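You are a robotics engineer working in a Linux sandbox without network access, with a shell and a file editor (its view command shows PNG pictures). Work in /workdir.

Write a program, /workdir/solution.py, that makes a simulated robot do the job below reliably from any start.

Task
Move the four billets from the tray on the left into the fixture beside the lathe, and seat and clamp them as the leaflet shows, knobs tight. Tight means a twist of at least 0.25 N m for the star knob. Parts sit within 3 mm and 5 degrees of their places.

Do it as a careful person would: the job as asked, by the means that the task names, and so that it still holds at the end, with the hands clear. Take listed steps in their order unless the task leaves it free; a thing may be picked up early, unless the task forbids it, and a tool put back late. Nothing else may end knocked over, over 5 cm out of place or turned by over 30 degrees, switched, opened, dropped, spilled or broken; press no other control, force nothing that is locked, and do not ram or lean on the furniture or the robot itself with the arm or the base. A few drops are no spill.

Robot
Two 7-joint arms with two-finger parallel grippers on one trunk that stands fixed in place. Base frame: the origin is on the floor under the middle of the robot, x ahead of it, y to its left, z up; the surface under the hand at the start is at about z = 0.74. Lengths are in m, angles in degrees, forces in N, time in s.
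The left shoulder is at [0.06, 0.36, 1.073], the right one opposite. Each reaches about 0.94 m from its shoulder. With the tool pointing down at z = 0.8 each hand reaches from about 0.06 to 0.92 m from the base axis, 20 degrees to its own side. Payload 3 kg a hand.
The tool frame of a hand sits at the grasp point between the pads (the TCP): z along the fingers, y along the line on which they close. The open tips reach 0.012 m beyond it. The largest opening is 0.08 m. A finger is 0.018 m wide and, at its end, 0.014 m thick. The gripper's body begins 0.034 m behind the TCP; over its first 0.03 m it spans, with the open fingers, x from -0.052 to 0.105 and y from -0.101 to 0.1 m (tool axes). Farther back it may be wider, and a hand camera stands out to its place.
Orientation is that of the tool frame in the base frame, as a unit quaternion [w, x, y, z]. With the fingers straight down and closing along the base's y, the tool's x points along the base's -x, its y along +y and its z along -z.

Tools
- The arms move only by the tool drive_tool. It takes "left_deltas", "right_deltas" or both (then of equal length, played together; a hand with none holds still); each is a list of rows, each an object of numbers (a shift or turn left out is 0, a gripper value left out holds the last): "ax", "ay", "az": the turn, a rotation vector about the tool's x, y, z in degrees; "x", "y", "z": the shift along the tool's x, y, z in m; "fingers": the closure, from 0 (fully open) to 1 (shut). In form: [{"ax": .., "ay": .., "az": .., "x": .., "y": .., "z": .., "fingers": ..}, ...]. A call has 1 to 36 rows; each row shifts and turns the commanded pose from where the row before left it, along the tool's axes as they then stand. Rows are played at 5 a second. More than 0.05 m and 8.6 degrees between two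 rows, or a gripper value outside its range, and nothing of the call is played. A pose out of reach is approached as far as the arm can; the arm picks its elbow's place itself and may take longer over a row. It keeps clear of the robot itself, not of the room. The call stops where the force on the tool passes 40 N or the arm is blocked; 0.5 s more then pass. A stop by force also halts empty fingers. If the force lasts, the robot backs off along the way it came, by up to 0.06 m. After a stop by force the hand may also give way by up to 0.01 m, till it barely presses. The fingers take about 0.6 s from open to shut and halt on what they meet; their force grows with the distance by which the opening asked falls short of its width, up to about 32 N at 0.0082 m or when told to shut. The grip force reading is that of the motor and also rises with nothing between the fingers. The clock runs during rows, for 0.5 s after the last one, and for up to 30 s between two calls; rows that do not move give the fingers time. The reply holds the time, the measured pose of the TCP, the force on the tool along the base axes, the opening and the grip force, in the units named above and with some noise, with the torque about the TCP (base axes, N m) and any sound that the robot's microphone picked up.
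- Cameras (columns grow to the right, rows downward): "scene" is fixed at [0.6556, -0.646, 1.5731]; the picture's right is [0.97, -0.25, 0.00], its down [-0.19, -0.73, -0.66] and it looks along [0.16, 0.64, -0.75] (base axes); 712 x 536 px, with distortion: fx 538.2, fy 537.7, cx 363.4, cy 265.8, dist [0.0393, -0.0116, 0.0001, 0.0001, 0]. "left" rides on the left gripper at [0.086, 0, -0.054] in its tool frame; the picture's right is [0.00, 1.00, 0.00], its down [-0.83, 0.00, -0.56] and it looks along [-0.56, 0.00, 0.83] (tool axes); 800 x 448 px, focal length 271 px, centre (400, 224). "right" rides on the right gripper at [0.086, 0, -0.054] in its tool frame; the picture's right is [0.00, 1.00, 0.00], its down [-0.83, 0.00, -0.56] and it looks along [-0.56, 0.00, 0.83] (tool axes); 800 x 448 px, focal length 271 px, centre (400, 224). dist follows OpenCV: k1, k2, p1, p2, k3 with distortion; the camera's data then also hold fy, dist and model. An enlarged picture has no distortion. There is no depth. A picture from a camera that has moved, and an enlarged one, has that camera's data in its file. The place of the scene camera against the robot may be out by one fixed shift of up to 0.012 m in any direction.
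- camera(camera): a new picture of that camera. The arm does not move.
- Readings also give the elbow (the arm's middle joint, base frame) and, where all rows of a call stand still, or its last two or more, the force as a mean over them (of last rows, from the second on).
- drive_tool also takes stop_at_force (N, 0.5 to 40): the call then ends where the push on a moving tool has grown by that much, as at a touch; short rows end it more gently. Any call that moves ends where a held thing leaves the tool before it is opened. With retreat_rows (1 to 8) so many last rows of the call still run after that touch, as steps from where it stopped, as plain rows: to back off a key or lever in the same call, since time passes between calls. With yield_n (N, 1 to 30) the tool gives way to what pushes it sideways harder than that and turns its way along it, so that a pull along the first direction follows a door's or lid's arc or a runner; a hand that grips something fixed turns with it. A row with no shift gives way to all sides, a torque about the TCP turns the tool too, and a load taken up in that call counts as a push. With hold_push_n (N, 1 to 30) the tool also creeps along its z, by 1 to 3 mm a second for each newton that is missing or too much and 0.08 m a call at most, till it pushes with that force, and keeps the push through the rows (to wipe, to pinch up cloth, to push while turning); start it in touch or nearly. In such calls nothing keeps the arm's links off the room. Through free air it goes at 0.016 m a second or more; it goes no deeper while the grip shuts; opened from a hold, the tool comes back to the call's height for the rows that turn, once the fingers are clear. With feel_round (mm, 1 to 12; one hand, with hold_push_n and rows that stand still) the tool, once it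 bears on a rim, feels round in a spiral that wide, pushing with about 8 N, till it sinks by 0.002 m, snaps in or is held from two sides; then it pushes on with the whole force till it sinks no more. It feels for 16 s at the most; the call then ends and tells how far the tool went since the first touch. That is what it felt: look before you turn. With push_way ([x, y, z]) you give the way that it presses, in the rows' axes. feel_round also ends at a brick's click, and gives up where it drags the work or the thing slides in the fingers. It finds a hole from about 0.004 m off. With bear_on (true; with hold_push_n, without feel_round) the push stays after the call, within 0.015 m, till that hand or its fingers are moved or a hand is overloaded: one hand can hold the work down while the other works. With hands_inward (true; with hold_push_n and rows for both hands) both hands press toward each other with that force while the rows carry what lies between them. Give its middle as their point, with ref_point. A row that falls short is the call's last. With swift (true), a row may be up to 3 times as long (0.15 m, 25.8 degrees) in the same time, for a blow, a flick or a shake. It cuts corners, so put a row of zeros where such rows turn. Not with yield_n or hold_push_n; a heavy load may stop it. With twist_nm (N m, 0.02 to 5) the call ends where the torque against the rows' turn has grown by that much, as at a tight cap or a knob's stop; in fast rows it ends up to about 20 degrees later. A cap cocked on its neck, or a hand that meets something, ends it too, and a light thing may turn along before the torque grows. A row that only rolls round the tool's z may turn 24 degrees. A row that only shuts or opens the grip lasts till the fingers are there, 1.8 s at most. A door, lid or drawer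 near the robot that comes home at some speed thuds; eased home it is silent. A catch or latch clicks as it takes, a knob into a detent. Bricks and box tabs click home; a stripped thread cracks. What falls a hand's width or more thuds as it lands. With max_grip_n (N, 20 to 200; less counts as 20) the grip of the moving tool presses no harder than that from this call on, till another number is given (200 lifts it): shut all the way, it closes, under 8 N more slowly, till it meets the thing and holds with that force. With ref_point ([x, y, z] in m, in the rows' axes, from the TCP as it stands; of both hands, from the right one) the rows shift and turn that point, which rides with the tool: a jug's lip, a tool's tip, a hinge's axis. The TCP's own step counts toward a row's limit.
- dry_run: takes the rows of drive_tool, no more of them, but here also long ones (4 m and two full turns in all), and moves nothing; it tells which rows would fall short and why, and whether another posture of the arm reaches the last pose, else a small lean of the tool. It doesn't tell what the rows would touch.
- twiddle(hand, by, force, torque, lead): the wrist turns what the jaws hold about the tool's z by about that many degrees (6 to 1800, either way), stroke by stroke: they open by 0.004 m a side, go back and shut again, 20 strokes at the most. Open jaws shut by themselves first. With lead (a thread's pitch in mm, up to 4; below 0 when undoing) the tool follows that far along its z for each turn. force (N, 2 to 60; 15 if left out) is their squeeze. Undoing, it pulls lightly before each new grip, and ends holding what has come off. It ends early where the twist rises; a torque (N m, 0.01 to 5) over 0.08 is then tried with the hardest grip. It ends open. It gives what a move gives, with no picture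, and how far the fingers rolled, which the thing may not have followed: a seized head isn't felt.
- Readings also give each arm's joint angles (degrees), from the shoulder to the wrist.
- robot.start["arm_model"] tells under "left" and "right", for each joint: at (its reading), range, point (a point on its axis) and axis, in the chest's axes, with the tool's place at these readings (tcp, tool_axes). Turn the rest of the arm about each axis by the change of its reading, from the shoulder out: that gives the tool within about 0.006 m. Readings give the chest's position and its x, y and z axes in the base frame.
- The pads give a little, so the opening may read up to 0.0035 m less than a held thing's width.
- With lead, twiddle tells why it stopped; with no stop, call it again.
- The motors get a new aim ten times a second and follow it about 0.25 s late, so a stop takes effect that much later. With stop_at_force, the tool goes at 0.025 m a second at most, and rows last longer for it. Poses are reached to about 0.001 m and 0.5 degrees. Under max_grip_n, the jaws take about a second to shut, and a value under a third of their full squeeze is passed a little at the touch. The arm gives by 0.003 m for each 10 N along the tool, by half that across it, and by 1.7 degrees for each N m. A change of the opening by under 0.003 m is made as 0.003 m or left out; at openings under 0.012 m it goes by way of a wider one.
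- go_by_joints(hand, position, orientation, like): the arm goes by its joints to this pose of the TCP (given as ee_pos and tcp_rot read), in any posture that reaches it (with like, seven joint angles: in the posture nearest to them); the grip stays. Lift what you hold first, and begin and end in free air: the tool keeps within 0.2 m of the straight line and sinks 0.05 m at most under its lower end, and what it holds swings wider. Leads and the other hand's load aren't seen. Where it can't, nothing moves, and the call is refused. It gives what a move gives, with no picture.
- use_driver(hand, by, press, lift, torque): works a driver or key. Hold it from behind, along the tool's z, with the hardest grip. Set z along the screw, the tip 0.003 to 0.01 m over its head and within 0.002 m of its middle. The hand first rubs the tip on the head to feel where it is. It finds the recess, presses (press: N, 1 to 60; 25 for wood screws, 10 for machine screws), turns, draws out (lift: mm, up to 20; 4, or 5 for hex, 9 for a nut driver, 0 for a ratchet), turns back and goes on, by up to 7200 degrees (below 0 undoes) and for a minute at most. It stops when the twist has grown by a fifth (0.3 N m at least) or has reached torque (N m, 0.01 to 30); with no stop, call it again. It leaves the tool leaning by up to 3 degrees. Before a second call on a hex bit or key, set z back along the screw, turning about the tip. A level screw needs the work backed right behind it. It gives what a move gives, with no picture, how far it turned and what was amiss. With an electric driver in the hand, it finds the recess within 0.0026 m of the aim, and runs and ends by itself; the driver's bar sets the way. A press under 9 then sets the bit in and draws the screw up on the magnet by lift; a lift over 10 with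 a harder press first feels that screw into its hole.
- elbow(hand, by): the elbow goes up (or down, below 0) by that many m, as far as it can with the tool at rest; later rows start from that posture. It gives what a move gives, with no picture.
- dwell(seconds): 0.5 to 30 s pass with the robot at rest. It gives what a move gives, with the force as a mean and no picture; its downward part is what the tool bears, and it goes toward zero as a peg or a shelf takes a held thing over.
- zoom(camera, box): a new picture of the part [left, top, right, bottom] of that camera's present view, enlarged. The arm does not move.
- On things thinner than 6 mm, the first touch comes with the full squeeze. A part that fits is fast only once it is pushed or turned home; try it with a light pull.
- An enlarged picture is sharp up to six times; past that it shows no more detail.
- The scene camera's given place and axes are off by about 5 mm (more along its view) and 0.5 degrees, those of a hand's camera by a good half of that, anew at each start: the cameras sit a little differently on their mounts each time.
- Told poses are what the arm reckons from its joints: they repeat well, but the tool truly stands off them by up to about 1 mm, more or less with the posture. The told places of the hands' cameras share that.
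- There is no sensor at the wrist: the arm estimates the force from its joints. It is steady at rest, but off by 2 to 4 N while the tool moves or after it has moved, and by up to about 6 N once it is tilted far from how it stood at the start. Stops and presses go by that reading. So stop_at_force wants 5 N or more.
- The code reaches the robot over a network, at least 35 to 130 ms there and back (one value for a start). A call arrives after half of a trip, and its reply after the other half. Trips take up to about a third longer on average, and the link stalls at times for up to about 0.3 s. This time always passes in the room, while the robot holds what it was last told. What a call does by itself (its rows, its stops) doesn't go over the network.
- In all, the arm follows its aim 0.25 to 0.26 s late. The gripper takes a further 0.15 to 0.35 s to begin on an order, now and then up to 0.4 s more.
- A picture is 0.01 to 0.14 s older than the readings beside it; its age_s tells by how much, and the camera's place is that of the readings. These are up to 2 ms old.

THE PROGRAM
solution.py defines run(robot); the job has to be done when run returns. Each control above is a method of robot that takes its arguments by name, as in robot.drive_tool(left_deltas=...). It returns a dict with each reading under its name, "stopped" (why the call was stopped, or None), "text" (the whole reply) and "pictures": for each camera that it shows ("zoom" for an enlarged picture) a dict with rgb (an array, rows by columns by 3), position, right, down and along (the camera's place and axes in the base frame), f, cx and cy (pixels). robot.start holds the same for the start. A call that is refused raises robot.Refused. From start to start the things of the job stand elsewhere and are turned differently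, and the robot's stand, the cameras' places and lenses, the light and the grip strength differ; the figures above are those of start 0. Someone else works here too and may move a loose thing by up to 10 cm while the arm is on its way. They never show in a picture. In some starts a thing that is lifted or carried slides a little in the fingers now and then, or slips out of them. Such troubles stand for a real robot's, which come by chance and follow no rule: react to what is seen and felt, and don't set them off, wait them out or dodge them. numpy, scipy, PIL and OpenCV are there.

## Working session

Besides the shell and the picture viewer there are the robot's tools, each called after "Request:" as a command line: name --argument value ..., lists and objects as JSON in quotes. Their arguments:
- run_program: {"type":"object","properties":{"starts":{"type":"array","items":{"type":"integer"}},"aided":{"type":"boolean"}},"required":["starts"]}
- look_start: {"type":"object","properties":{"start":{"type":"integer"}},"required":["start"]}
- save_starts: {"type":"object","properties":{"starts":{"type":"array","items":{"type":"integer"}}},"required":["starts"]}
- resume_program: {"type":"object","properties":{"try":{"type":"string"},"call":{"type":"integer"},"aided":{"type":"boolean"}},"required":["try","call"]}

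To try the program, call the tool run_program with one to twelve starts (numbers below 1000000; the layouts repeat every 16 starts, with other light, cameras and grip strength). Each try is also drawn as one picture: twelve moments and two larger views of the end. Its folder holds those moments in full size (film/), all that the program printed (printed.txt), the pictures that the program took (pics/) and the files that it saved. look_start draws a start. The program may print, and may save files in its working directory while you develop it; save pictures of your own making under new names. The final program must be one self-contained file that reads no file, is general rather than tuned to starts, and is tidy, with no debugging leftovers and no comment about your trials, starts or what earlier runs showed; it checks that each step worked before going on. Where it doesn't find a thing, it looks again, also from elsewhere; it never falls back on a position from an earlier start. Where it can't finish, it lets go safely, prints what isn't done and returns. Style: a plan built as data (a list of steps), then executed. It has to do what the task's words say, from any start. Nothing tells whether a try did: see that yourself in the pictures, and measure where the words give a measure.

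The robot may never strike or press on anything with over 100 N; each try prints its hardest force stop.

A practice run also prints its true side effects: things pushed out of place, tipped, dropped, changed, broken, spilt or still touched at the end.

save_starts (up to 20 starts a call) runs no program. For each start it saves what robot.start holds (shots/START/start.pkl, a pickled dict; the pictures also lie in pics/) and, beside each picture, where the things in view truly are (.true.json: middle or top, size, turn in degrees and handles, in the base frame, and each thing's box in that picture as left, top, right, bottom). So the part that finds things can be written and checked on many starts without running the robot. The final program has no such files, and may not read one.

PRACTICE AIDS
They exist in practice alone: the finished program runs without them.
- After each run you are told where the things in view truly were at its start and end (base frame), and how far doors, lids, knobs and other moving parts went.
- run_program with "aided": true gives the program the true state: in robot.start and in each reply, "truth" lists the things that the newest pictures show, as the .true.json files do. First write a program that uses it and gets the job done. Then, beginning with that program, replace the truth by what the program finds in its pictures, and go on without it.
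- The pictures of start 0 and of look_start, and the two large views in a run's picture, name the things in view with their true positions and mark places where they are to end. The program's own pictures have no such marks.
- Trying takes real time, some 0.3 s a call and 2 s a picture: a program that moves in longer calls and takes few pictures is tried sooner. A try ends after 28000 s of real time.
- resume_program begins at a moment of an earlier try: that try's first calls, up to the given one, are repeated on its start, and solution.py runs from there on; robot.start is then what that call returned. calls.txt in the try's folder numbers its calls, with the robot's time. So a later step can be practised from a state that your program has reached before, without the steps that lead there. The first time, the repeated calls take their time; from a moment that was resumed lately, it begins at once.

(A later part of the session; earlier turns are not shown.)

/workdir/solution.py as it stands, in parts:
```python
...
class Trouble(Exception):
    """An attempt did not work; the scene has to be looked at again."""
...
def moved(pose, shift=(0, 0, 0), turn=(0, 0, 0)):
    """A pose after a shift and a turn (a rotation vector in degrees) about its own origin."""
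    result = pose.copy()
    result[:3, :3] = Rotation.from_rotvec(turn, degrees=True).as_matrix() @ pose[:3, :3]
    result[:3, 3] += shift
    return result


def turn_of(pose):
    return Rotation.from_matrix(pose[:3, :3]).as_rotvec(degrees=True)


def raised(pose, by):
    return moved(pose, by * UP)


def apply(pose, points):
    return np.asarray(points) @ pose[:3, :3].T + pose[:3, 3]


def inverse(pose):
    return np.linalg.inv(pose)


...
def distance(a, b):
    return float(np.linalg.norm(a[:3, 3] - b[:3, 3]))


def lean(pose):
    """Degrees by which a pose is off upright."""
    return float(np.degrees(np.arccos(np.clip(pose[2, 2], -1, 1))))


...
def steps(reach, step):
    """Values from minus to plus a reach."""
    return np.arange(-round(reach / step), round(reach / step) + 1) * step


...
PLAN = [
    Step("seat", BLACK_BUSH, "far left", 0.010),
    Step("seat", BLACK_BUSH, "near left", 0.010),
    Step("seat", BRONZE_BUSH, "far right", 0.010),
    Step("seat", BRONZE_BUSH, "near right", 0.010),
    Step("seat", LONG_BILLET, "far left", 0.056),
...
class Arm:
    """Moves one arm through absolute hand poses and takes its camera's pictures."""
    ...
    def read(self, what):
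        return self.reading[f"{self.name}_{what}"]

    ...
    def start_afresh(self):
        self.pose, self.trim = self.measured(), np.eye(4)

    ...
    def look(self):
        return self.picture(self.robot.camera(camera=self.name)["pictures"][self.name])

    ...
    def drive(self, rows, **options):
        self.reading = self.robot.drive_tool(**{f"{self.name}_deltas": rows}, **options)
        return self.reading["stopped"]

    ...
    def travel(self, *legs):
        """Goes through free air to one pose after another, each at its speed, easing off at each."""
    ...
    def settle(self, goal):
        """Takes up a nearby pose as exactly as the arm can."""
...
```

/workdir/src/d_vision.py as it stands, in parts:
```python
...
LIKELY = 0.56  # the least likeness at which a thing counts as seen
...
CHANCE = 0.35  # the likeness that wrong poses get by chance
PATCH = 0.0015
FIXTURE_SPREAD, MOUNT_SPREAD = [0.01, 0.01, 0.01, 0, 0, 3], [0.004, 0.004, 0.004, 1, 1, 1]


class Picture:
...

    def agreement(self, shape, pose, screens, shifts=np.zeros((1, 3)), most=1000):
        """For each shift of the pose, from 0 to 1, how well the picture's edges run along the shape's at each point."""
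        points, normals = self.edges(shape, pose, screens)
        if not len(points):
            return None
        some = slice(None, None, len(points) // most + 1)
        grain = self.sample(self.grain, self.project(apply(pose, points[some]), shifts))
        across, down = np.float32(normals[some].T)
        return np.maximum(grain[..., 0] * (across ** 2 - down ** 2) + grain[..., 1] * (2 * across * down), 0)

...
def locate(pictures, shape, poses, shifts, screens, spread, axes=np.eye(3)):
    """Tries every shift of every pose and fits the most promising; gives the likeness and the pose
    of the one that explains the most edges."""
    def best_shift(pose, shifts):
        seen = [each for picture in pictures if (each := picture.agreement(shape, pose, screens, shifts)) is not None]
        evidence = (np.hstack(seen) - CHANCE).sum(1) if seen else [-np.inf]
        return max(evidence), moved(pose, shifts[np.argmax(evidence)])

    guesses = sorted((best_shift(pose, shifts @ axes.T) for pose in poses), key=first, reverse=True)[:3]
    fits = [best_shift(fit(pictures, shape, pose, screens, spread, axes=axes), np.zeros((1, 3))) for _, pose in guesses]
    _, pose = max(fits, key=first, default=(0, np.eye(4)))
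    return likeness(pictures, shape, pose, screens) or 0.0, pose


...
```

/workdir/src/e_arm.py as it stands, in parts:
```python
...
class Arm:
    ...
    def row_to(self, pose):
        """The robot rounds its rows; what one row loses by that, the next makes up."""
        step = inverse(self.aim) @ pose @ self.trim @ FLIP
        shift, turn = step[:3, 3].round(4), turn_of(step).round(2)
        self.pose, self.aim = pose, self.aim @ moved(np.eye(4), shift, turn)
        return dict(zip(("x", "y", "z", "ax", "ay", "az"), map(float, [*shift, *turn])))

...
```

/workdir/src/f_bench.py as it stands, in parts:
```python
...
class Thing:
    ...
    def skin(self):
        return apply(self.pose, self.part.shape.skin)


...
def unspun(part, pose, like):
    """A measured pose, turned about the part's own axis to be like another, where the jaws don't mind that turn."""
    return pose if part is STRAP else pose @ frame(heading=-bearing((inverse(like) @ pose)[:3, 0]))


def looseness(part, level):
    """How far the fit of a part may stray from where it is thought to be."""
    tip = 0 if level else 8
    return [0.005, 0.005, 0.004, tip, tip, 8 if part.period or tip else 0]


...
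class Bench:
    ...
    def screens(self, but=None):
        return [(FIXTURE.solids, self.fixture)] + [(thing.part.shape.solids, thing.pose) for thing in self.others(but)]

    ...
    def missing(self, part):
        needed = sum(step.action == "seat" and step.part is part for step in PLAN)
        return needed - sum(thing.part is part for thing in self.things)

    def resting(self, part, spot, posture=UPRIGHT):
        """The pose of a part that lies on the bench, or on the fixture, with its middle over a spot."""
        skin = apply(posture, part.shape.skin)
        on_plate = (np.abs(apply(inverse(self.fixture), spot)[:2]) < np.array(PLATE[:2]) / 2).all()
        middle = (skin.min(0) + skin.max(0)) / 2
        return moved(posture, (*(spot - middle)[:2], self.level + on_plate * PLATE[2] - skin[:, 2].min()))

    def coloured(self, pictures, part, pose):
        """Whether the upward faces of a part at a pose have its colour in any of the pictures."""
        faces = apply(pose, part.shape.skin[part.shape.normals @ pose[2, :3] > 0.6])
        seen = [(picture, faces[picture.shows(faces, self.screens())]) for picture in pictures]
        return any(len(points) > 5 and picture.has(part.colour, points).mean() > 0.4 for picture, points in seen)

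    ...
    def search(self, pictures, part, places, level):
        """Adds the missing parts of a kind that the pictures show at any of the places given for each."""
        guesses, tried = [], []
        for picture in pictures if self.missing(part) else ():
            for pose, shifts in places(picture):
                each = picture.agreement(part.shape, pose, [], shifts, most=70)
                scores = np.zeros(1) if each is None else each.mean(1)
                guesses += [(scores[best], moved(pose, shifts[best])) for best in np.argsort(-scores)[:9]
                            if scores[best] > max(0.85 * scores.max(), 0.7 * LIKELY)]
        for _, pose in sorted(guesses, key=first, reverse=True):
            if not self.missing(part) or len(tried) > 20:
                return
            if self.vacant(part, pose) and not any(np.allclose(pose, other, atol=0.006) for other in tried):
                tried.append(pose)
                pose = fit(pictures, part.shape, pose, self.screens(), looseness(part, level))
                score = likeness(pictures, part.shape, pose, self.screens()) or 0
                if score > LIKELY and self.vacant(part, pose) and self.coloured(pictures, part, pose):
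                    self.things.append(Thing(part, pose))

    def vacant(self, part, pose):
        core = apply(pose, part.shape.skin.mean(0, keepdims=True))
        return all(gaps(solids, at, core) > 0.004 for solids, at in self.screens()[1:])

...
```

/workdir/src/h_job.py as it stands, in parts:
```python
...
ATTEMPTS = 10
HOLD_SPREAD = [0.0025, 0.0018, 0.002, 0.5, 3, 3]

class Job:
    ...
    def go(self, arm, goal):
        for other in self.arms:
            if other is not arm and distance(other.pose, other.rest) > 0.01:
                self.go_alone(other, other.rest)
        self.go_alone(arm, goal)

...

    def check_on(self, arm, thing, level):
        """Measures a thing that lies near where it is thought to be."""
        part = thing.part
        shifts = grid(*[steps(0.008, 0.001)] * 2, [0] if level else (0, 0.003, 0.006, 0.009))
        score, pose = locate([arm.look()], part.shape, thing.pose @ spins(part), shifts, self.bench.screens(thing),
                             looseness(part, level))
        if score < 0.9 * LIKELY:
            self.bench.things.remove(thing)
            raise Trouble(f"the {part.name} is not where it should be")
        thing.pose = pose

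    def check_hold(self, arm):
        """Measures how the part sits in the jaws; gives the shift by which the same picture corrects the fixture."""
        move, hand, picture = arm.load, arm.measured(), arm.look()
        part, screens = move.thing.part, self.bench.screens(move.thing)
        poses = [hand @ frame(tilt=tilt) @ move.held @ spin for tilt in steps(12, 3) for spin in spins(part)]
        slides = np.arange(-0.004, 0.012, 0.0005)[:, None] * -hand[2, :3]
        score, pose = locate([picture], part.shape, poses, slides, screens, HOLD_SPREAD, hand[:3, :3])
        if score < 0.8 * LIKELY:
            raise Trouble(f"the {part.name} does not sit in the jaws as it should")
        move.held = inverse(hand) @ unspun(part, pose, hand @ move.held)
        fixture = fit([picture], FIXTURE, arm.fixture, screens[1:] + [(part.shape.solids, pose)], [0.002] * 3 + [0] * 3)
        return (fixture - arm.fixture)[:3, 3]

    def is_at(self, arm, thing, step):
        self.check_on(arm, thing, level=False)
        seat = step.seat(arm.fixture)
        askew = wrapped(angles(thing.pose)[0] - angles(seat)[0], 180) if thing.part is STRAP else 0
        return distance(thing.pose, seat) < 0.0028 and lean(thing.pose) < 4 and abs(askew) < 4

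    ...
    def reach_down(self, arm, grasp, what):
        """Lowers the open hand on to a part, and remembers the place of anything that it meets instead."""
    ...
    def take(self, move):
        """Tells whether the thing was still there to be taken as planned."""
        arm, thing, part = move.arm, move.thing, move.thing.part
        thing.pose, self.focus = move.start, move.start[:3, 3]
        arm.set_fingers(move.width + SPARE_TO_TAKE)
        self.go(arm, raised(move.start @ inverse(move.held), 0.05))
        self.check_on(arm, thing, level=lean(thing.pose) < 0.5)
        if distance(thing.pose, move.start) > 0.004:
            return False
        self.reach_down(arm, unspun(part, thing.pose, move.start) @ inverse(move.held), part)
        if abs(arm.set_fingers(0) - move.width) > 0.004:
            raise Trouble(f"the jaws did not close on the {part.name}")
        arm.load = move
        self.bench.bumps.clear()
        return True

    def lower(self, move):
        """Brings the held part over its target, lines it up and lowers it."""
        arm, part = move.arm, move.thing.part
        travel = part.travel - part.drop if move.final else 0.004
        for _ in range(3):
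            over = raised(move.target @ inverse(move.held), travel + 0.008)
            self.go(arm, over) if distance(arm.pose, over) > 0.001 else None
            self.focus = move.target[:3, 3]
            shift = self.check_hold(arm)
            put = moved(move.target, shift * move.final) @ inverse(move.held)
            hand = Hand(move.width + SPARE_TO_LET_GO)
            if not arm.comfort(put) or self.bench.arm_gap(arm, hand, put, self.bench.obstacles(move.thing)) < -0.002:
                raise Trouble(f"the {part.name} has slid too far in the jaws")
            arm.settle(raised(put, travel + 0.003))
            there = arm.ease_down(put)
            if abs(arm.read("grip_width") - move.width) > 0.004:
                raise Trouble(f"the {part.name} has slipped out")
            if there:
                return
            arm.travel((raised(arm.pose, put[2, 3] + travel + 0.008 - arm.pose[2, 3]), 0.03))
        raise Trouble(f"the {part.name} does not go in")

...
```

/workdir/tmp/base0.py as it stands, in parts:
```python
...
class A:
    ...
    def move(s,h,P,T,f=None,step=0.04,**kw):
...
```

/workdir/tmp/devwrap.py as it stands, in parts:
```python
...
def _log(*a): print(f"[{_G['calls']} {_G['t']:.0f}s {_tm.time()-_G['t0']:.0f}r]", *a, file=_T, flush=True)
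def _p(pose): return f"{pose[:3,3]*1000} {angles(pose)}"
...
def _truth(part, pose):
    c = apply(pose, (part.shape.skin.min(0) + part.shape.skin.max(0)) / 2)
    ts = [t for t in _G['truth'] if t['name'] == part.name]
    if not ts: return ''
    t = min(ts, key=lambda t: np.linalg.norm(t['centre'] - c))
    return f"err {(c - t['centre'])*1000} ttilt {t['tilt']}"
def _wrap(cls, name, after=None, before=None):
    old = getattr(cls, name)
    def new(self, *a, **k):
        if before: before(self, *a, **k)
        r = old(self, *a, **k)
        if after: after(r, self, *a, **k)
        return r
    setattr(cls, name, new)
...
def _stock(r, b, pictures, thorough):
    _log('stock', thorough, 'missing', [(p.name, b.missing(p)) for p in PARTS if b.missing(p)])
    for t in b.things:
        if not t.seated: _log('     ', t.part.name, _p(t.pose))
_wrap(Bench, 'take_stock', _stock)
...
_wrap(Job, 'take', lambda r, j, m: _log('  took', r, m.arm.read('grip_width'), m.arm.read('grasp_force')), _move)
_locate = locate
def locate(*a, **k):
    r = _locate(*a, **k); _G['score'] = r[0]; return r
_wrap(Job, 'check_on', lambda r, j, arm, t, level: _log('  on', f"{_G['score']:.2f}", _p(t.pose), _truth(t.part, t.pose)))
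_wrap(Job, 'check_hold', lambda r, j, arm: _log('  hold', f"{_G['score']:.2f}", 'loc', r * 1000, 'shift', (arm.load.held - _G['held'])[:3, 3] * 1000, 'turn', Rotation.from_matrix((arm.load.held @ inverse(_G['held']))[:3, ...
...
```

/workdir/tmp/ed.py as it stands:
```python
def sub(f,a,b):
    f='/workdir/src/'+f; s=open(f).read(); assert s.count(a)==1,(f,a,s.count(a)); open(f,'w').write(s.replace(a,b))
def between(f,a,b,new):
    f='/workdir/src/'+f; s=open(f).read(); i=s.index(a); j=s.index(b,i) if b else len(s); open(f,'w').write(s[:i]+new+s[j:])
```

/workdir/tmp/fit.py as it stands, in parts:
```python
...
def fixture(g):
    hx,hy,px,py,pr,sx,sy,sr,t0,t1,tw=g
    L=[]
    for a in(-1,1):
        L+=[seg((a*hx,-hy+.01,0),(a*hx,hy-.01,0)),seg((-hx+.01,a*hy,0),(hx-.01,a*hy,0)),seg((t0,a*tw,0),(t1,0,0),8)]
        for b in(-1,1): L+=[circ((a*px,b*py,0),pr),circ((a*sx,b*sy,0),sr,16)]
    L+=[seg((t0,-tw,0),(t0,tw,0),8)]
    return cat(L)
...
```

```bash
cd /workdir; cat > tmp/e1.py <<'EOF'
exec(open('/workdir/tmp/ed.py').read())
between('f_bench.py','        for _, pose in sorted(guesses, key=first, reverse=True):','    def vacant(','''        for _, pose in sorted(guesses, key=first, reverse=True):
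            if (len(tried) < 6 + 4 * self.missing(part) and self.vacant(part, pose)
                    and not any(np.allclose(pose, other, atol=0.006) for other in tried)):
                tried.append(pose)
        fits = [locate(pictures, part.shape, [pose], NO_SHIFT, self.screens(), looseness(part, level)) if level
                else measure(pictures, part, pose, self.screens()) for pose in tried]
        for score, pose in sorted(fits, key=first, reverse=True):
            if self.missing(part) and score > LIKELY and self.vacant(part, pose) and self.coloured(pictures, part, pose):
                self.things.append(Thing(part, pose))

''')
sub('d_vision.py','PATCH = 0.0015\n','PATCH = 0.0015\nNO_SHIFT = np.zeros((1, 3))\n')
sub('d_vision.py','shifts=np.zeros((1, 3)), most','shifts=NO_SHIFT, most')
sub('d_vision.py','axes=axes), np.zeros((1, 3)))','axes=axes), NO_SHIFT)')
sub('f_bench.py','''        middle = (skin.min(0) + skin.max(0)) / 2
        return moved(posture, (*(spot - middle)[:2],''','''        return moved(posture, (*(spot - apply(posture, part.shape.middle))[:2],''')
between('h_job.py','    def check_on(','    def check_hold(','''    def check_on(self, arm, thing):
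        """Measures a thing that lies near where it is thought to be."""
        score, thing.pose = measure([arm.look()], thing.part, thing.pose, self.bench.screens(thing))
        if score < 0.9 * LIKELY:
            self.bench.things.remove(thing)
            raise Trouble(f"the {thing.part.name} is not where it should be")

''')
sub('h_job.py','steps(12, 3) for spin','steps(30, 3) for spin')
sub('h_job.py','self.check_on(arm, thing, level=False)','self.check_on(arm, thing)')
sub('h_job.py','''        self.check_on(arm, thing, level=lean(thing.pose) < 0.5)
        if distance(thing.pose, move.start) > 0.004:
            return False
        self.reach_down(arm, unspun(part, thing.pose, move.start) @ inverse(move.held), part)
''','''        self.check_on(arm, thing)
        found = unspun(part, thing.pose, move.start)
        if distance(found, move.start) > 0.004 or np.linalg.norm(turn_of(inverse(found) @ move.start)) > 6:
            return False
        self.reach_down(arm, found @ inverse(move.held), part)
''')
sub('h_job.py','''            over = raised(move.target @ inverse(move.held), travel + 0.008)
            self.go(arm, over) if distance(arm.pose, over) > 0.001 else None
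''','''            put = move.target @ inverse(move.held)
            self.go(arm, raised(put, max(travel + 0.008, arm.fixture[2, 3] + ABOVE_STUDS - put[2, 3])))
''')
sub('h_job.py','''            arm.settle(raised(put, travel + 0.003))
''','''            arm.travel((raised(put, travel + 0.003), 0.08))
            arm.settle(arm.pose)
''')
sub('h_job.py','HOLD_SPREAD =','ABOVE_STUDS = 0.095  # over the plate; from there no stud hides a held part from the camera\nHOLD_SPREAD =')
s=open('/workdir/tmp/devwrap.py').read()
s=s.replace("lambda r, j, arm, t, level: _log('  on'","lambda r, j, arm, t: _log('  on'").replace('''_locate = locate
''','''_measure = measure
def measure(*a, **k):
    r = _measure(*a, **k); _G['score'] = r[0]; return r
_locate = locate
''').replace("_log('     ', t.part.name, _p(t.pose))","_log('     ', t.part.name, _p(t.pose), f'lean {lean(t.pose):.0f}', _truth(t.part, t.pose))")
s=s.replace('''        if not t.seated: _log(''','''        if not t.seated and (not thorough or id(t) not in _G.setdefault('known', {})): _G.setdefault('known', {})[id(t)] = t; _log(''')
open('/workdir/tmp/devwrap.py','w').write(s)
EOF
python tmp/e1.py
cat > tmp/drop.py <<'EOF'

# ---- DEV: injected drops
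_D = dict(rng=np.random.default_rng(int(1e4 * abs(sum(_ for _ in [0.0])))), due=False, n=0, p=DROP_P)
def _arm_drop(j, m):
    if _D['n'] == 0 and not _D.get('seeded'):
        _D['rng'] = np.random.default_rng(int(j.bench.fixture[0, 3] * 1e7) % 100000); _D['seeded'] = True
    _D['due'] = lean(m.start) < 5 and _D['n'] < DROP_MAX and id(m.thing) not in _D and _D['rng'].random() < _D['p'][m.thing.part.name.split()[-1]]
_wrap(Job, 'lower', None, _arm_drop)
_follow = Arm.follow
def _dropping(arm, poses, **o):
    if not (_D['due'] and arm.load and len(poses) > 8): return _follow(arm, poses, **o)
    _D['due'] = False; _D['n'] += 1
    k = int(_D['rng'].integers(1, min(len(poses) - 3, 30)))
    rows = [arm.row_to(p) for p in poses[:k + 3]]; rows[k]['fingers'] = float(1 - (arm.load.width + 0.012) / 0.08) if arm.load.width < 0.06 else 0.0
    arm.drive(rows); arm.start_afresh()
    _log('DROP', arm.load.thing.part.name, _p(poses[k + 1] @ arm.load.held))
    return 'dropped it on purpose'
Arm.follow = _dropping
PLAN[:] = [s for s in PLAN if s.action == 'seat']
EOF
cat > tmp/mkdrop.sh <<'EOF'
#!/bin/bash
cd /workdir; ./build.sh dev; echo "DROP_P=dict(bush=$1,billet=$2,clamp=$3,knob=$4); DROP_MAX=${5:-6}" >> solution.py; cat tmp/drop.py >> solution.py
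EOF
chmod +x tmp/mkdrop.sh; timeout 500 python tmp/t8.py 2>&1 | tail -20; cat tmp/t10.py
```

```text
32 prepare 22.8 missing [] [1.09 1.12 1.21] [1.17 1.16 1.18]
  errs [1.9, 2.0, 2.9, 0.9, 2.0, 1.3, 0.7, 6.7, 1.6, 0.4, 3.0, 3.0]
  spots [[0.612, -0.099], [0.612, -0.015], [0.594, 0.123], [0.612, 0.201]]
33 prepare 24.5 missing [] [1.09 1.15 1.18] [1.01 1.04 1.05]
  errs [0.9, 2.2, 2.9, 2.7, 1.5, 2.3, 3.0, 1.9, 2.8, 2.4, 2.0, 2.8]
  spots [[0.612, -0.097], [0.612, -0.013], [0.63, 0.065], [0.612, -0.181]]
35 prepare 25.7 missing [] [0.96 0.96 0.96] [0.93 0.88 0.87]
  errs [0.8, 0.7, 0.6, 1.2, 1.2, 1.3, 2.2, 1.8, 1.6, 0.8, 0.8, 0.6]
  spots [[0.612, -0.098], [0.588, 0.1], [0.648, -0.026], [0.666, 0.082]]
38 prepare 24.8 missing [] [1.06 1.13 1.24] [1.06 1.15 1.27]
  errs [1.7, 1.7, 1.3, 1.1, 0.8, 0.7, 2.2, 2.8, 2.6, 0.5, 1.8, 1.5]
  spots [[0.612, -0.099], [0.612, -0.015], [0.63, 0.063], [0.594, -0.177]]
41 prepare 23.8 missing [] [0.98 0.94 0.92] [0.95 0.94 0.92]
  errs [1.5, 2.2, 1.6, 1.7, 2.2, 1.9, 1.7, 5.9, 3.1, 2.9, 1.9, 2.7]
  spots [[0.613, -0.051], [0.613, 0.033], [0.613, 0.213], [0.589, -0.189]]
44 prepare 22.1 missing [] [1.01 1.01 1.04] [1.02 1.08 1.16]
  errs [2.1, 1.2, 0.5, 1.6, 1.1, 1.3, 1.8, 1.0, 2.1, 0.2, 2.1, 2.2]
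  spots [[0.612, -0.087], [0.612, -0.003], [0.63, 0.075], [0.612, -0.261]]
# kinematic dry test of the whole plan with truth poses, charts from the start pictures
exec(open('/workdir/tmp/dev.py').read())
import json,os
def truth_of(s):
    T={}
    for f in glob.glob(f'/workdir/shots/{s}/pics/*.true.json'):
        d=json.load(open(f))
        for t in (d if isinstance(d,list) else d.get('things',d.get('truth'))):
            if t['name'] in PN: T[(t['name'],tuple(np.round(t['centre'],3)))]=t
    return list(T.values())
def setup(s):
    st=pickle.load(open(f'/workdir/shots/{s}/start.pkl','rb'))
    job=Job(Fake(st)); fx=frame((.78,-.05,.77))
    job.bench=b=Bench(fx)
    b.things=[Thing(PN[t['name']],tpose(t)) for t in truth_of(s)]
    if os.path.exists(f'/workdir/tmp/chart{s+32}.pkl'):
        _,b.seen,b.bare,b.pale,b.clutter,b.boards=pickle.load(open(f'/workdir/tmp/chart{s+32}.pkl','rb'))
    else:
        ps=[a.picture(st['pictures'][a.name]) for a in job.arms]
        for p in ps:
            around = apply(fx, ring(0.17, 72) - PLATE[2] * UP)
            p.balance=p.balance*WOOD/np.median(p.colours(around)[p.shows(around,[(FIXTURE.solids,fx)])],0)
        b.chart(ps)
    for a in job.arms:
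        a.fixture=fx; a.reading=dict(st); a.pose=a.rest
        a.measured=(lambda a=a:a.pose)
        def follow(poses,a=a,**o):
            job.rows+=len(poses)
            if poses: a.pose=poses[-1]
            m=min([a.slack(p) for p in poses],default=1)
            if m<0: print('   !! slack',m)
            if 'twist_nm' in o: return 'twist'
        a.follow=follow
        def sf(o,a=a):
            a.reading[a.name+'_grip_width']=o or (a.load.width if a.load else job.w); a.reading[a.name+'_grasp_force']=0 if o else 25
            return o or (a.load.width if a.load else job.w)
        a.set_fingers=sf
        a.pull_up=lambda g,i:1
        a.reading[a.name+'_moment']=[0,0,0]
    job.rows=0
    job.check_on=lambda *a,**k:None; job.check_hold=lambda a:np.zeros(3)
    return job
if __name__=='__main__':
  for s in [int(a) for a in sys.argv[1:]] or range(16):
    job=setup(s); t=time.time(); out=[]
    take=job.take
    def tk(m):
        job.w=m.width; pick=m.start@inverse(m.held); put=m.target@inverse(m.held)
        out.append(f"{m.arm.name[0]}{'' if m.final else '*'}{m.merit:.2f}/{angles(pick)[1]:.0f}")
        return take(m)
    job.take=tk
    print(s,len(job.bench.things),end=' ')
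    for step in PLAN:
        job.cur=step.part
        try:
            for k in range(3):
                if getattr(job,step.action)(step): break
            else: out.append('LOOP')
        except Trouble as e: out.append(f'<{step}: {e}>'); break
    print(' '.join(out),'rows',job.rows,round(time.time()-t),'s',flush=True)
```

```bash
cd /workdir; timeout 550 python tmp/t10.py 2>&1 | cut -c1-200; tmp/mkdrop.sh 0.3 0.35 0.6 0.5 6
```

```text
0 12 r0.08/18 l0.44/2 l*0.09/0 r0.29/10 l0.06/-44 l0.51/22 l0.82/0 l*0.20/0 r0.68/10 l0.68/12 r0.07/8 r0.05/0 r0.72/8 r0.81/0 rows 1443 9 s
1 12 r0.08/18 l0.30/8 r0.24/12 l*0.04/34 r0.49/0 l0.52/22 l0.83/0 l*0.20/0 r0.68/10 l0.69/12 r0.07/8 r0.05/0 r0.72/8 r0.81/0 rows 1504 7 s
2 12 r0.08/18 l0.35/4 r0.11/20 l0.06/-44 l0.52/22 l0.83/0 l*0.20/0 r0.68/10 l0.69/12 r0.66/8 r0.05/0 r0.72/8 r0.81/0 rows 1413 7 s
3 12 r0.08/18 l0.44/0 r0.30/10 l0.07/28 l0.52/22 l0.83/0 l*0.20/0 r0.68/10 l0.69/12 r0.07/8 r0.05/0 l0.72/8 r0.81/0 rows 1445 7 s
4 12 r0.08/18 l0.49/0 r0.29/10 l0.07/-44 l0.52/22 l0.83/0 l*0.20/0 r0.68/10 l0.69/12 r0.06/8 r0.04/22 r0.72/8 r0.80/0 rows 1361 8 s
5 12 r0.08/18 l0.47/0 r0.28/10 l0.09/26 l0.52/22 l0.82/0 l*0.20/0 r0.68/10 l0.69/12 r0.68/8 r0.05/0 r0.71/8 r0.80/0 rows 1366 8 s
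6 12 r0.08/18 l0.43/0 r0.22/14 l0.09/26 l0.51/22 l0.82/0 l*0.20/0 r0.68/10 l0.68/12 r0.07/8 r0.04/8 r0.72/8 r0.80/0 rows 1365 8 s
7 12 r0.08/18 l0.49/0 r0.29/10 l0.15/24 l0.51/22 l0.79/2 l*0.20/0 r0.68/10 l0.68/12 r0.06/10 r0.03/24 r0.72/8 r0.80/0 rows 1358 7 s
8 12 l0.07/18 l0.49/0 r0.30/10 l0.14/24 l0.52/22 l0.83/0 l*0.20/0 r0.68/10 l0.69/12 r0.07/8 r0.04/22 r0.72/8 r0.80/0 rows 1308 7 s
9 12 r0.08/18 l0.48/0 r0.18/14 l0.12/24 l0.51/22 l0.82/0 l*0.20/0 r0.68/10 l0.69/12 r0.07/8 r0.05/0 r0.71/8 r0.81/0 rows 1350 6 s
10 12 r0.08/18 l0.49/0 r0.29/10 l0.07/28 l0.51/22 l0.81/0 l*0.20/0 r0.68/10 l0.69/12 r0.06/8 r0.04/22 r0.72/8 r0.80/0 rows 1353 9 s
11 12 r0.08/18 l0.31/6 r0.29/10 l0.04/-42 l0.51/22 l0.82/0 l*0.20/0 r0.68/10 l0.68/12 r0.67/8 r0.05/0 r0.72/8 r0.81/0 rows 1466 8 s
12 12 r0.08/18 l0.43/0 r0.22/14 l*0.06/34 r0.49/0 l0.51/22 l0.82/0 l*0.20/0 r0.68/10 l0.68/12 r0.07/8 r0.04/24 r0.72/8 r0.81/0 rows 1571 8 s
13 12 r0.08/18 l0.49/0 r0.21/14 l0.07/-44 l0.51/22 l0.82/0 l*0.20/0 r0.68/10 l0.68/12 r0.06/8 r0.03/24 r0.72/8 r0.81/0 rows 1398 8 s
14 12 r0.08/18 l0.40/4 r0.12/18 l0.07/-44 l0.51/22 l0.74/6 l*0.20/0 r0.68/10 l0.68/12 r0.06/8 r0.04/6 r0.71/8 r0.80/0 rows 1485 8 s
15 12 r0.08/18 l0.49/0 r0.28/10 l0.06/-44 l0.52/22 l0.75/6 l*0.20/0 r0.68/10 l0.69/12 r0.07/8 r0.05/0 r0.71/8 r0.80/0 rows 1454 8 s
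1375 solution.py
```

Request:
run_program --starts '[1,3,5,6,7,10,12,15]' --aided true

```text
start 1: the program ran to its end; ended at 0 s after 0 calls; force stops 0; side effects: none; picture: runs/029_start1/film.png
truly, at the start (base frame, m): black seat bush middle [0.636, 0.155, 0.754], turned -96.0 degrees; long aluminium billet middle [0.709, 0.404, 0.781], turned -119.0 degrees; black seat bush middle [0.839, 0.167, 0.754], turned -92.0 degrees; long aluminium billet middle [0.743, 0.287, 0.781], turned -119.0 degrees; strap clamp middle [0.811, -0.262, 0.759], turned -69.0 degrees; bronze seat bush middle [0.71, 0.139, 0.754], turned -89.0 degrees; short brass billet middle [0.667, 0.329, 0.775], turned -119.0 degrees; bronze seat bush middle [0.891, 0.096, 0.754], turned -96.0 degrees; short brass billet middle [0.784, 0.363, 0.775], turned -119.0 degrees; strap clamp middle [0.836, -0.327, 0.759], turned -69.0 degrees; star knob middle [0.676, -0.253, 0.753], turned -80.0 degrees; star knob middle [0.696, -0.41, 0.753], turned -54.0 degrees; strap rest middle [0.823, -0.295, 0.748], turned -69.0 degrees
truly, at the end (base frame, m): black seat bush middle [0.636, 0.155, 0.754], turned -96.0 degrees; long aluminium billet middle [0.709, 0.404, 0.781], turned -119.0 degrees; black seat bush middle [0.839, 0.167, 0.754], turned -92.0 degrees; long aluminium billet middle [0.743, 0.287, 0.781], turned -119.0 degrees; strap clamp middle [0.811, -0.262, 0.759], turned -69.0 degrees; bronze seat bush middle [0.71, 0.139, 0.754], turned -89.0 degrees; short brass billet middle [0.667, 0.329, 0.775], turned -119.0 degrees; bronze seat bush middle [0.891, 0.096, 0.754], turned -96.0 degrees; short brass billet middle [0.784, 0.363, 0.775], turned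 -119.0 degrees; strap clamp middle [0.836, -0.327, 0.759], turned -69.0 degrees; star knob middle [0.676, -0.253, 0.753], turned -80.0 degrees; star knob middle [0.696, -0.41, 0.753], turned -54.0 degrees; strap rest middle [0.823, -0.295, 0.748], turned -69.0 degrees
bot))
         ~~~~^^^^^^^^^^^
  File "solution.py", line 1280, in run
    job, to_do = Job(robot), list(PLAN)
                 ~~~^^^^^^^
  File "solution.py", line 1324, in new
    r = old(self, *a, **k)
  File "solution.py", line 1027, in __init__
    self.arms = [Arm(robot, "right"), Arm(robot, "left")]
                 ~~~^^^^^^^^^^^^^^^^
  File "solution.py", line 559, in __init__
    self.start_afresh()
    ~~~~~~~~~~~~~~~~~^^
  File "solution.py", line 1323, in new
    if before: before(self, *a, **k)
               ~~~~~~^^^^^^^^^^^^^^^
  File "solution.py", line 1360, in <lambda>
    _wrap(Arm, 'start_afresh', None, lambda arm: _log('   afresh', (arm.measured() - arm.pose)[:3, 3] * 1000, turn_of(inverse(arm.pose) @ arm.measured())))
                                                                                     ^^^^^^^^
AttributeError: 'Arm' object has no attribute 'pose'

calls 0 pics 0 sim 0s real 0s cpu 1s mem 100

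start 3: the program ran to its end; ended at 0 s after 0 calls; force stops 0; side effects: none; picture: runs/029_start3/film.png
truly, at the start (base frame, m): black seat bush middle [0.63, 0.158, 0.754], turned -83.0 degrees; long aluminium billet middle [0.717, 0.347, 0.781], turned -53.0 degrees; black seat bush middle [0.804, 0.125, 0.754], turned -105.0 degrees; long aluminium billet middle [0.837, 0.33, 0.781], turned -53.0 degrees; strap clamp middle [0.784, -0.31, 0.759], turned -82.0 degrees; bronze seat bush middle [0.605, 0.03, 0.754], turned -116.0 degrees; short brass billet middle [0.769, 0.278, 0.775], turned -53.0 degrees; bronze seat bush middle [0.891, 0.117, 0.754], turned -116.0 degrees; short brass billet middle [0.786, 0.399, 0.775], turned -53.0 degrees; strap clamp middle [0.793, -0.379, 0.759], turned -82.0 degrees; star knob middle [0.616, -0.195, 0.753], turned -95.0 degrees; star knob middle [0.705, -0.248, 0.753], turned -67.0 degrees; blue billet tray middle [0.777, 0.339, 0.75], turned -53.0 degrees; strap rest middle [0.789, -0.345, 0.748], turned -82.0 degrees
truly, at the end (base frame, m): black seat bush middle [0.63, 0.158, 0.754], turned -83.0 degrees; long aluminium billet middle [0.717, 0.347, 0.781], turned -53.0 degrees; black seat bush middle [0.804, 0.125, 0.754], turned -105.0 degrees; long aluminium billet middle [0.837, 0.33, 0.781], turned -53.0 degrees; strap clamp middle [0.784, -0.31, 0.759], turned -82.0 degrees; bronze seat bush middle [0.605, 0.03, 0.754], turned -116.0 degrees; short brass billet middle [0.769, 0.278, 0.775], turned -53.0 degrees; bronze seat bush middle [0.891, 0.117, 0.754], turned -116.0 degrees; short brass billet middle [0.786, 0.399, 0.775], turned -53.0 degrees; strap clamp middle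 [0.793, -0.379, 0.759], turned -82.0 degrees; star knob middle [0.616, -0.195, 0.753], turned -95.0 degrees; star knob middle [0.705, -0.248, 0.753], turned -67.0 degrees; blue billet tray middle [0.777, 0.339, 0.75], turned -53.0 degrees; strap rest middle [0.789, -0.345, 0.748], turned -82.0 degrees
bot))
         ~~~~^^^^^^^^^^^
  File "solution.py", line 1280, in run
    job, to_do = Job(robot), list(PLAN)
                 ~~~^^^^^^^
  File "solution.py", line 1324, in new
    r = old(self, *a, **k)
  File "solution.py", line 1027, in __init__
    self.arms = [Arm(robot, "right"), Arm(robot, "left")]
                 ~~~^^^^^^^^^^^^^^^^
  File "solution.py", line 559, in __init__
    self.start_afresh()
    ~~~~~~~~~~~~~~~~~^^
  File "solution.py", line 1323, in new
    if before: before(self, *a, **k)
               ~~~~~~^^^^^^^^^^^^^^^
  File "solution.py", line 1360, in <lambda>
    _wrap(Arm, 'start_afresh', None, lambda arm: _log('   afresh', (arm.measured() - arm.pose)[:3, 3] * 1000, turn_of(inverse(arm.pose) @ arm.measured())))
                                                                                     ^^^^^^^^
AttributeError: 'Arm' object has no attribute 'pose'

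calls 0 pics 0 sim 0s real 0s cpu 1s mem 100

start 5: the program ran to its end; ended at 0 s after 0 calls; force stops 0; side effects: none; picture: runs/029_start5/film.png
truly, at the start (base frame, m): black seat bush middle [0.596, 0.122, 0.754], turned -85.0 degrees; long aluminium billet middle [0.737, 0.374, 0.781], turned -114.0 degrees; black seat bush middle [0.804, 0.144, 0.754], turned -83.0 degrees; long aluminium billet middle [0.781, 0.26, 0.781], turned -114.0 degrees; strap clamp middle [0.804, -0.24, 0.759], turned -63.0 degrees; bronze seat bush middle [0.709, 0.123, 0.754], turned -108.0 degrees; short brass billet middle [0.702, 0.295, 0.775], turned -114.0 degrees; bronze seat bush middle [0.896, 0.148, 0.754], turned -96.0 degrees; short brass billet middle [0.816, 0.339, 0.775], turned -114.0 degrees; strap clamp middle [0.835, -0.302, 0.759], turned -63.0 degrees; star knob middle [0.648, -0.223, 0.753], turned -112.0 degrees; star knob middle [0.787, -0.412, 0.753], turned -117.0 degrees; blue billet tray middle [0.759, 0.317, 0.75], turned -114.0 degrees
truly, at the end (base frame, m): black seat bush middle [0.596, 0.122, 0.754], turned -85.0 degrees; long aluminium billet middle [0.737, 0.374, 0.781], turned -114.0 degrees; black seat bush middle [0.804, 0.144, 0.754], turned -83.0 degrees; long aluminium billet middle [0.781, 0.26, 0.781], turned -114.0 degrees; strap clamp middle [0.804, -0.24, 0.759], turned -63.0 degrees; bronze seat bush middle [0.709, 0.123, 0.754], turned -108.0 degrees; short brass billet middle [0.702, 0.295, 0.775], turned -114.0 degrees; bronze seat bush middle [0.896, 0.148, 0.754], turned -96.0 degrees; short brass billet middle [0.816, 0.339, 0.775], turned -114.0 degrees; strap clamp middle [0.835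, -0.302, 0.759], turned -63.0 degrees; star knob middle [0.648, -0.223, 0.753], turned -112.0 degrees; star knob middle [0.787, -0.412, 0.753], turned -117.0 degrees; blue billet tray middle [0.759, 0.317, 0.75], turned -114.0 degrees
bot))
         ~~~~^^^^^^^^^^^
  File "solution.py", line 1280, in run
    job, to_do = Job(robot), list(PLAN)
                 ~~~^^^^^^^
  File "solution.py", line 1324, in new
    r = old(self, *a, **k)
  File "solution.py", line 1027, in __init__
    self.arms = [Arm(robot, "right"), Arm(robot, "left")]
                 ~~~^^^^^^^^^^^^^^^^
  File "solution.py", line 559, in __init__
    self.start_afresh()
    ~~~~~~~~~~~~~~~~~^^
  File "solution.py", line 1323, in new
    if before: before(self, *a, **k)
               ~~~~~~^^^^^^^^^^^^^^^
  File "solution.py", line 1360, in <lambda>
    _wrap(Arm, 'start_afresh', None, lambda arm: _log('   afresh', (arm.measured() - arm.pose)[:3, 3] * 1000, turn_of(inverse(arm.pose) @ arm.measured())))
                                                                                     ^^^^^^^^
AttributeError: 'Arm' object has no attribute 'pose'

calls 0 pics 0 sim 0s real 0s cpu 1s mem 100

start 6: the program ran to its end; ended at 0 s after 0 calls; force stops 0; side effects: none; picture: runs/029_start6/film.png
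truly, at the start (base frame, m): black seat bush middle [0.607, 0.145, 0.754], turned -111.0 degrees; long aluminium billet middle [0.691, 0.364, 0.781], turned -77.0 degrees; black seat bush middle [0.814, 0.154, 0.754], turned -82.0 degrees; long aluminium billet middle [0.794, 0.299, 0.781], turned -77.0 degrees; strap clamp middle [0.848, -0.247, 0.759], turned -82.0 degrees; bronze seat bush middle [0.731, 0.117, 0.754], turned -102.0 degrees; short brass billet middle [0.71, 0.28, 0.775], turned -77.0 degrees; bronze seat bush middle [0.899, 0.169, 0.754], turned -68.0 degrees; short brass billet middle [0.775, 0.383, 0.775], turned -77.0 degrees; strap clamp middle [0.857, -0.317, 0.759], turned -82.0 degrees; star knob middle [0.719, -0.253, 0.753], turned -72.0 degrees; star knob middle [0.634, -0.247, 0.753], turned -115.0 degrees; blue billet tray middle [0.742, 0.332, 0.75], turned -77.0 degrees
truly, at the end (base frame, m): black seat bush middle [0.607, 0.145, 0.754], turned -111.0 degrees; long aluminium billet middle [0.691, 0.364, 0.781], turned -77.0 degrees; black seat bush middle [0.814, 0.154, 0.754], turned -82.0 degrees; long aluminium billet middle [0.794, 0.299, 0.781], turned -77.0 degrees; strap clamp middle [0.848, -0.247, 0.759], turned -82.0 degrees; bronze seat bush middle [0.731, 0.117, 0.754], turned -102.0 degrees; short brass billet middle [0.71, 0.28, 0.775], turned -77.0 degrees; bronze seat bush middle [0.899, 0.169, 0.754], turned -68.0 degrees; short brass billet middle [0.775, 0.383, 0.775], turned -77.0 degrees; strap clamp middle [0.857, -0.317, 0.759], turned -82.0 degrees; star knob middle [0.719, -0.253, 0.753], turned -72.0 degrees; star knob middle [0.634, -0.247, 0.753], turned -115.0 degrees; blue billet tray middle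 [0.742, 0.332, 0.75], turned -77.0 degrees
bot))
         ~~~~^^^^^^^^^^^
  File "solution.py", line 1280, in run
    job, to_do = Job(robot), list(PLAN)
                 ~~~^^^^^^^
  File "solution.py", line 1324, in new
    r = old(self, *a, **k)
  File "solution.py", line 1027, in __init__
    self.arms = [Arm(robot, "right"), Arm(robot, "left")]
                 ~~~^^^^^^^^^^^^^^^^
  File "solution.py", line 559, in __init__
    self.start_afresh()
    ~~~~~~~~~~~~~~~~~^^
  File "solution.py", line 1323, in new
    if before: before(self, *a, **k)
               ~~~~~~^^^^^^^^^^^^^^^
  File "solution.py", line 1360, in <lambda>
    _wrap(Arm, 'start_afresh', None, lambda arm: _log('   afresh', (arm.measured() - arm.pose)[:3, 3] * 1000, turn_of(inverse(arm.pose) @ arm.measured())))
                                                                                     ^^^^^^^^
AttributeError: 'Arm' object has no attribute 'pose'

calls 0 pics 0 sim 0s real 0s cpu 1s mem 99

start 7: the program ran to its end; ended at 0 s after 0 calls; force stops 0; side effects: none; picture: runs/029_start7/film.png
truly, at the start (base frame, m): black seat bush middle [0.612, 0.128, 0.754], turned -126.0 degrees; long aluminium billet middle [0.762, 0.347, 0.781], turned -96.0 degrees; black seat bush middle [0.782, 0.119, 0.754], turned -106.0 degrees; long aluminium billet middle [0.839, 0.253, 0.781], turned -96.0 degrees; strap clamp middle [0.898, -0.308, 0.759], turned -124.0 degrees; bronze seat bush middle [0.617, 0.015, 0.754], turned -97.0 degrees; short brass billet middle [0.754, 0.262, 0.775], turned -96.0 degrees; bronze seat bush middle [0.877, 0.142, 0.754], turned -84.0 degrees; short brass billet middle [0.847, 0.339, 0.775], turned -96.0 degrees; strap clamp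 middle [0.859, -0.366, 0.759], turned -124.0 degrees; star knob middle [0.751, -0.285, 0.753], turned -53.0 degrees; star knob middle [0.588, -0.323, 0.753], turned -95.0 degrees
truly, at the end (base frame, m): black seat bush middle [0.612, 0.128, 0.754], turned -126.0 degrees; long aluminium billet middle [0.762, 0.347, 0.781], turned -96.0 degrees; black seat bush middle [0.782, 0.119, 0.754], turned -106.0 degrees; long aluminium billet middle [0.839, 0.253, 0.781], turned -96.0 degrees; strap clamp middle [0.898, -0.308, 0.759], turned -124.0 degrees; bronze seat bush middle [0.617, 0.015, 0.754], turned -97.0 degrees; short brass billet middle [0.754, 0.262, 0.775], turned -96.0 degrees; bronze seat bush middle [0.877, 0.142, 0.754], turned -84.0 degrees; short brass billet middle [0.847, 0.339, 0.775], turned -96.0 degrees; strap clamp middle [0.859, -0.366, 0.759], turned -124.0 degrees; star knob middle [0.751, -0.285, 0.753], turned -53.0 degrees; star knob middle [0.588, -0.323, 0.753], turned -95.0 degrees
bot))
         ~~~~^^^^^^^^^^^
  File "solution.py", line 1280, in run
    job, to_do = Job(robot), list(PLAN)
                 ~~~^^^^^^^
  File "solution.py", line 1324, in new
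    r = old(self, *a, **k)
  File "solution.py", line 1027, in __init__
    self.arms = [Arm(robot, "right"), Arm(robot, "left")]
                 ~~~^^^^^^^^^^^^^^^^
  File "solution.py", line 559, in __init__
    self.start_afresh()
    ~~~~~~~~~~~~~~~~~^^
  File "solution.py", line 1323, in new
    if before: before(self, *a, **k)
               ~~~~~~^^^^^^^^^^^^^^^
  File "solution.py", line 1360, in <lambda>
    _wrap(Arm, 'start_afresh', None, lambda arm: _log('   afresh', (arm.measured() - arm.pose)[:3, 3] * 1000, turn_of(inverse(arm.pose) @ arm.measured())))
                                                                                     ^^^^^^^^
AttributeError: 'Arm' object has no attribute 'pose'

calls 0 pics 0 sim 0s real 0s cpu 1s mem 99

start 10: the program ran to its end; ended at 0 s after 0 calls; force stops 0; side effects: none; picture: runs/029_start10/film.png
truly, at the start (base frame, m): black seat bush middle [0.606, 0.14, 0.754], turned -87.0 degrees; long aluminium billet middle [0.719, 0.41, 0.781], turned -94.0 degrees; black seat bush middle [0.768, 0.126, 0.754], turned -87.0 degrees; long aluminium billet middle [0.798, 0.318, 0.781], turned -94.0 degrees; strap clamp middle [0.851, -0.252, 0.759], turned -124.0 degrees; bronze seat bush middle [0.596, 0.015, 0.754], turned -91.0 degrees; short brass billet middle [0.712, 0.325, 0.775], turned -94.0 degrees; bronze seat bush middle [0.891, 0.116, 0.754], turned -71.0 degrees; short brass billet middle [0.805, 0.404, 0.775], turned -94.0 degrees; strap clamp middle [0.812, -0.31, 0.759], turned -124.0 degrees; star knob middle [0.684, -0.277, 0.753], turned -57.0 degrees; star knob middle [0.697, -0.398, 0.753], turned -102.0 degrees; blue billet tray middle [0.759, 0.364, 0.75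], turned -94.0 degrees; strap rest middle [0.832, -0.281, 0.748], turned -124.0 degrees
truly, at the end (base frame, m): black seat bush middle [0.606, 0.14, 0.754], turned -87.0 degrees; long aluminium billet middle [0.719, 0.41, 0.781], turned -94.0 degrees; black seat bush middle [0.768, 0.126, 0.754], turned -87.0 degrees; long aluminium billet middle [0.798, 0.318, 0.781], turned -94.0 degrees; strap clamp middle [0.851, -0.252, 0.759], turned -124.0 degrees; bronze seat bush middle [0.596, 0.015, 0.754], turned -91.0 degrees; short brass billet middle [0.712, 0.325, 0.775], turned -94.0 degrees; bronze seat bush middle [0.891, 0.116, 0.754], turned -71.0 degrees; short brass billet middle [0.805, 0.404, 0.775], turned -94.0 degrees; strap clamp middle [0.812, -0.31, 0.759], turned -124.0 degrees; star knob middle [0.684, -0.277, 0.753], turned -57.0 degrees; star knob middle [0.697, -0.398, 0.753], turned -102.0 degrees; blue billet tray middle [0.759, 0.364, 0.75], turned -94.0 degrees; strap rest middle [0.832, -0.281, 0.748], turned -124.0 degrees
bot))
         ~~~~^^^^^^^^^^^
  File "solution.py", line 1280, in run
    job, to_do = Job(robot), list(PLAN)
                 ~~~^^^^^^^
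  File "solution.py", line 1324, in new
    r = old(self, *a, **k)
  File "solution.py", line 1027, in __init__
    self.arms = [Arm(robot, "right"), Arm(robot, "left")]
                 ~~~^^^^^^^^^^^^^^^^
  File "solution.py", line 559, in __init__
    self.start_afresh()
    ~~~~~~~~~~~~~~~~~^^
  File "solution.py", line 1323, in new
    if before: before(self, *a, **k)
               ~~~~~~^^^^^^^^^^^^^^^
  File "solution.py", line 1360, in <lambda>
    _wrap(Arm, 'start_afresh', None, lambda arm: _log('   afresh', (arm.measured() - arm.pose)[:3, 3] * 1000, turn_of(inverse(arm.pose) @ arm.measured())))
                                                                                     ^^^^^^^^
AttributeError: 'Arm' object has no attribute 'pose'

calls 0 pics 0 sim 0s real 0s cpu 1s mem 100

start 12: the program ran to its end; ended at 0 s after 0 calls; force stops 0; side effects: none; picture: runs/029_start12/film.png
truly, at the start (base frame, m): black seat bush middle [0.601, 0.166, 0.754], turned -101.0 degrees; long aluminium billet middle [0.71, 0.339, 0.781], turned -88.0 degrees; black seat bush middle [0.804, 0.127, 0.754], turned -86.0 degrees; long aluminium billet middle [0.799, 0.257, 0.781], turned -88.0 degrees; strap clamp middle [0.838, -0.218, 0.759], turned -76.0 degrees; bronze seat bush middle [0.731, 0.112, 0.754], turned -82.0 degrees; short brass billet middle [0.714, 0.254, 0.775], turned -88.0 degrees; bronze seat bush middle [0.885, 0.102, 0.754], turned -117.0 degrees; short brass billet middle [0.796, 0.343, 0.775], turned -88.0 degrees; strap clamp middle [0.855, -0.286, 0.759], turned -76.0 degrees; star knob middle [0.627, -0.174, 0.753], turned -116.0 degrees; star knob middle [0.765, -0.35, 0.753], turned -89.0 degrees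; blue billet tray middle [0.755, 0.298, 0.75], turned -88.0 degrees
truly, at the end (base frame, m): black seat bush middle [0.601, 0.166, 0.754], turned -101.0 degrees; long aluminium billet middle [0.71, 0.339, 0.781], turned -88.0 degrees; black seat bush middle [0.804, 0.127, 0.754], turned -86.0 degrees; long aluminium billet middle [0.799, 0.257, 0.781], turned -88.0 degrees; strap clamp middle [0.838, -0.218, 0.759], turned -76.0 degrees; bronze seat bush middle [0.731, 0.112, 0.754], turned -82.0 degrees; short brass billet middle [0.714, 0.254, 0.775], turned -88.0 degrees; bronze seat bush middle [0.885, 0.102, 0.754], turned -117.0 degrees; short brass billet middle [0.796, 0.343, 0.775], turned -88.0 degrees; strap clamp middle [0.855, -0.286, 0.759], turned -76.0 degrees; star knob middle [0.627, -0.174, 0.753], turned -116.0 degrees; star knob middle [0.765, -0.35, 0.753], turned -89.0 degrees; blue billet tray middle [0.755, 0.298, 0.75], turned -88.0 degrees
bot))
         ~~~~^^^^^^^^^^^
  File "solution.py", line 1280, in run
    job, to_do = Job(robot), list(PLAN)
                 ~~~^^^^^^^
  File "solution.py", line 1324, in new
    r = old(self, *a, **k)
  File "solution.py", line 1027, in __init__
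    self.arms = [Arm(robot, "right"), Arm(robot, "left")]
                 ~~~^^^^^^^^^^^^^^^^
  File "solution.py", line 559, in __init__
    self.start_afresh()
    ~~~~~~~~~~~~~~~~~^^
  File "solution.py", line 1323, in new
    if before: before(self, *a, **k)
               ~~~~~~^^^^^^^^^^^^^^^
  File "solution.py", line 1360, in <lambda>
    _wrap(Arm, 'start_afresh', None, lambda arm: _log('   afresh', (arm.measured() - arm.pose)[:3, 3] * 1000, turn_of(inverse(arm.pose) @ arm.measured())))
                                                                                     ^^^^^^^^
AttributeError: 'Arm' object has no attribute 'pose'

calls 0 pics 0 sim 0s real 0s cpu 1s mem 99

start 15: the program ran to its end; ended at 0 s after 0 calls; force stops 0; side effects: none; picture: runs/029_start15/film.png
truly, at the start (base frame, m): black seat bush middle [0.608, 0.066, 0.754], turned -75.0 degrees; long aluminium billet middle [0.737, 0.361, 0.781], turned -56.0 degrees; black seat bush middle [0.803, 0.14, 0.754], turned -85.0 degrees; long aluminium billet middle [0.856, 0.338, 0.781], turned -56.0 degrees; strap clamp middle [0.778, -0.227, 0.759], turned -92.0 degrees; bronze seat bush middle [0.71, 0.119, 0.754], turned -111.0 degrees; short brass billet middle [0.785, 0.29, 0.775], turned -56.0 degrees; bronze seat bush middle [0.915, 0.166, 0.754], turned -63.0 degrees; short brass billet middle [0.808, 0.409, 0.775], turned -56.0 degrees; strap clamp middle [0.776, -0.297, 0.759], turned -92.0 degrees; star knob middle [0.606, -0.266, 0.753], turned -120.0 degrees; star knob middle [0.716, -0.408, 0.753], turned -61.0 degrees; strap rest middle [0.777, -0.262, 0.748], turned -92.0 degrees; blue billet tray middle [0.797, 0.349, 0.75], turned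 -56.0 degrees
truly, at the end (base frame, m): black seat bush middle [0.608, 0.066, 0.754], turned -75.0 degrees; long aluminium billet middle [0.737, 0.361, 0.781], turned -56.0 degrees; black seat bush middle [0.803, 0.14, 0.754], turned -85.0 degrees; long aluminium billet middle [0.856, 0.338, 0.781], turned -56.0 degrees; strap clamp middle [0.778, -0.227, 0.759], turned -92.0 degrees; bronze seat bush middle [0.71, 0.119, 0.754], turned -111.0 degrees; short brass billet middle [0.785, 0.29, 0.775], turned -56.0 degrees; bronze seat bush middle [0.915, 0.166, 0.754], turned -63.0 degrees; short brass billet middle [0.808, 0.409, 0.775], turned -56.0 degrees; strap clamp middle [0.776, -0.297, 0.759], turned -92.0 degrees; star knob middle [0.606, -0.266, 0.753], turned -120.0 degrees; star knob middle [0.716, -0.408, 0.753], turned -61.0 degrees; strap rest middle [0.777, -0.262, 0.748], turned -92.0 degrees; blue billet tray middle [0.797, 0.349, 0.75], turned -56.0 degrees
bot))
         ~~~~^^^^^^^^^^^
  File "solution.py", line 1280, in run
    job, to_do = Job(robot), list(PLAN)
                 ~~~^^^^^^^
  File "solution.py", line 1324, in new
    r = old(self, *a, **k)
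  File "solution.py", line 1027, in __init__
    self.arms = [Arm(robot, "right"), Arm(robot, "left")]
                 ~~~^^^^^^^^^^^^^^^^
  File "solution.py", line 559, in __init__
    self.start_afresh()
    ~~~~~~~~~~~~~~~~~^^
  File "solution.py", line 1323, in new
    if before: before(self, *a, **k)
               ~~~~~~^^^^^^^^^^^^^^^
  File "solution.py", line 1360, in <lambda>
    _wrap(Arm, 'start_afresh', None, lambda arm: _log('   afresh', (arm.measured() - arm.pose)[:3, 3] * 1000, turn_of(inverse(arm.pose) @ arm.measured())))
                                                                                     ^^^^^^^^
AttributeError: 'Arm' object has no attribute 'pose'

calls 0 pics 0 sim 0s real 0s cpu 1s mem 100
```

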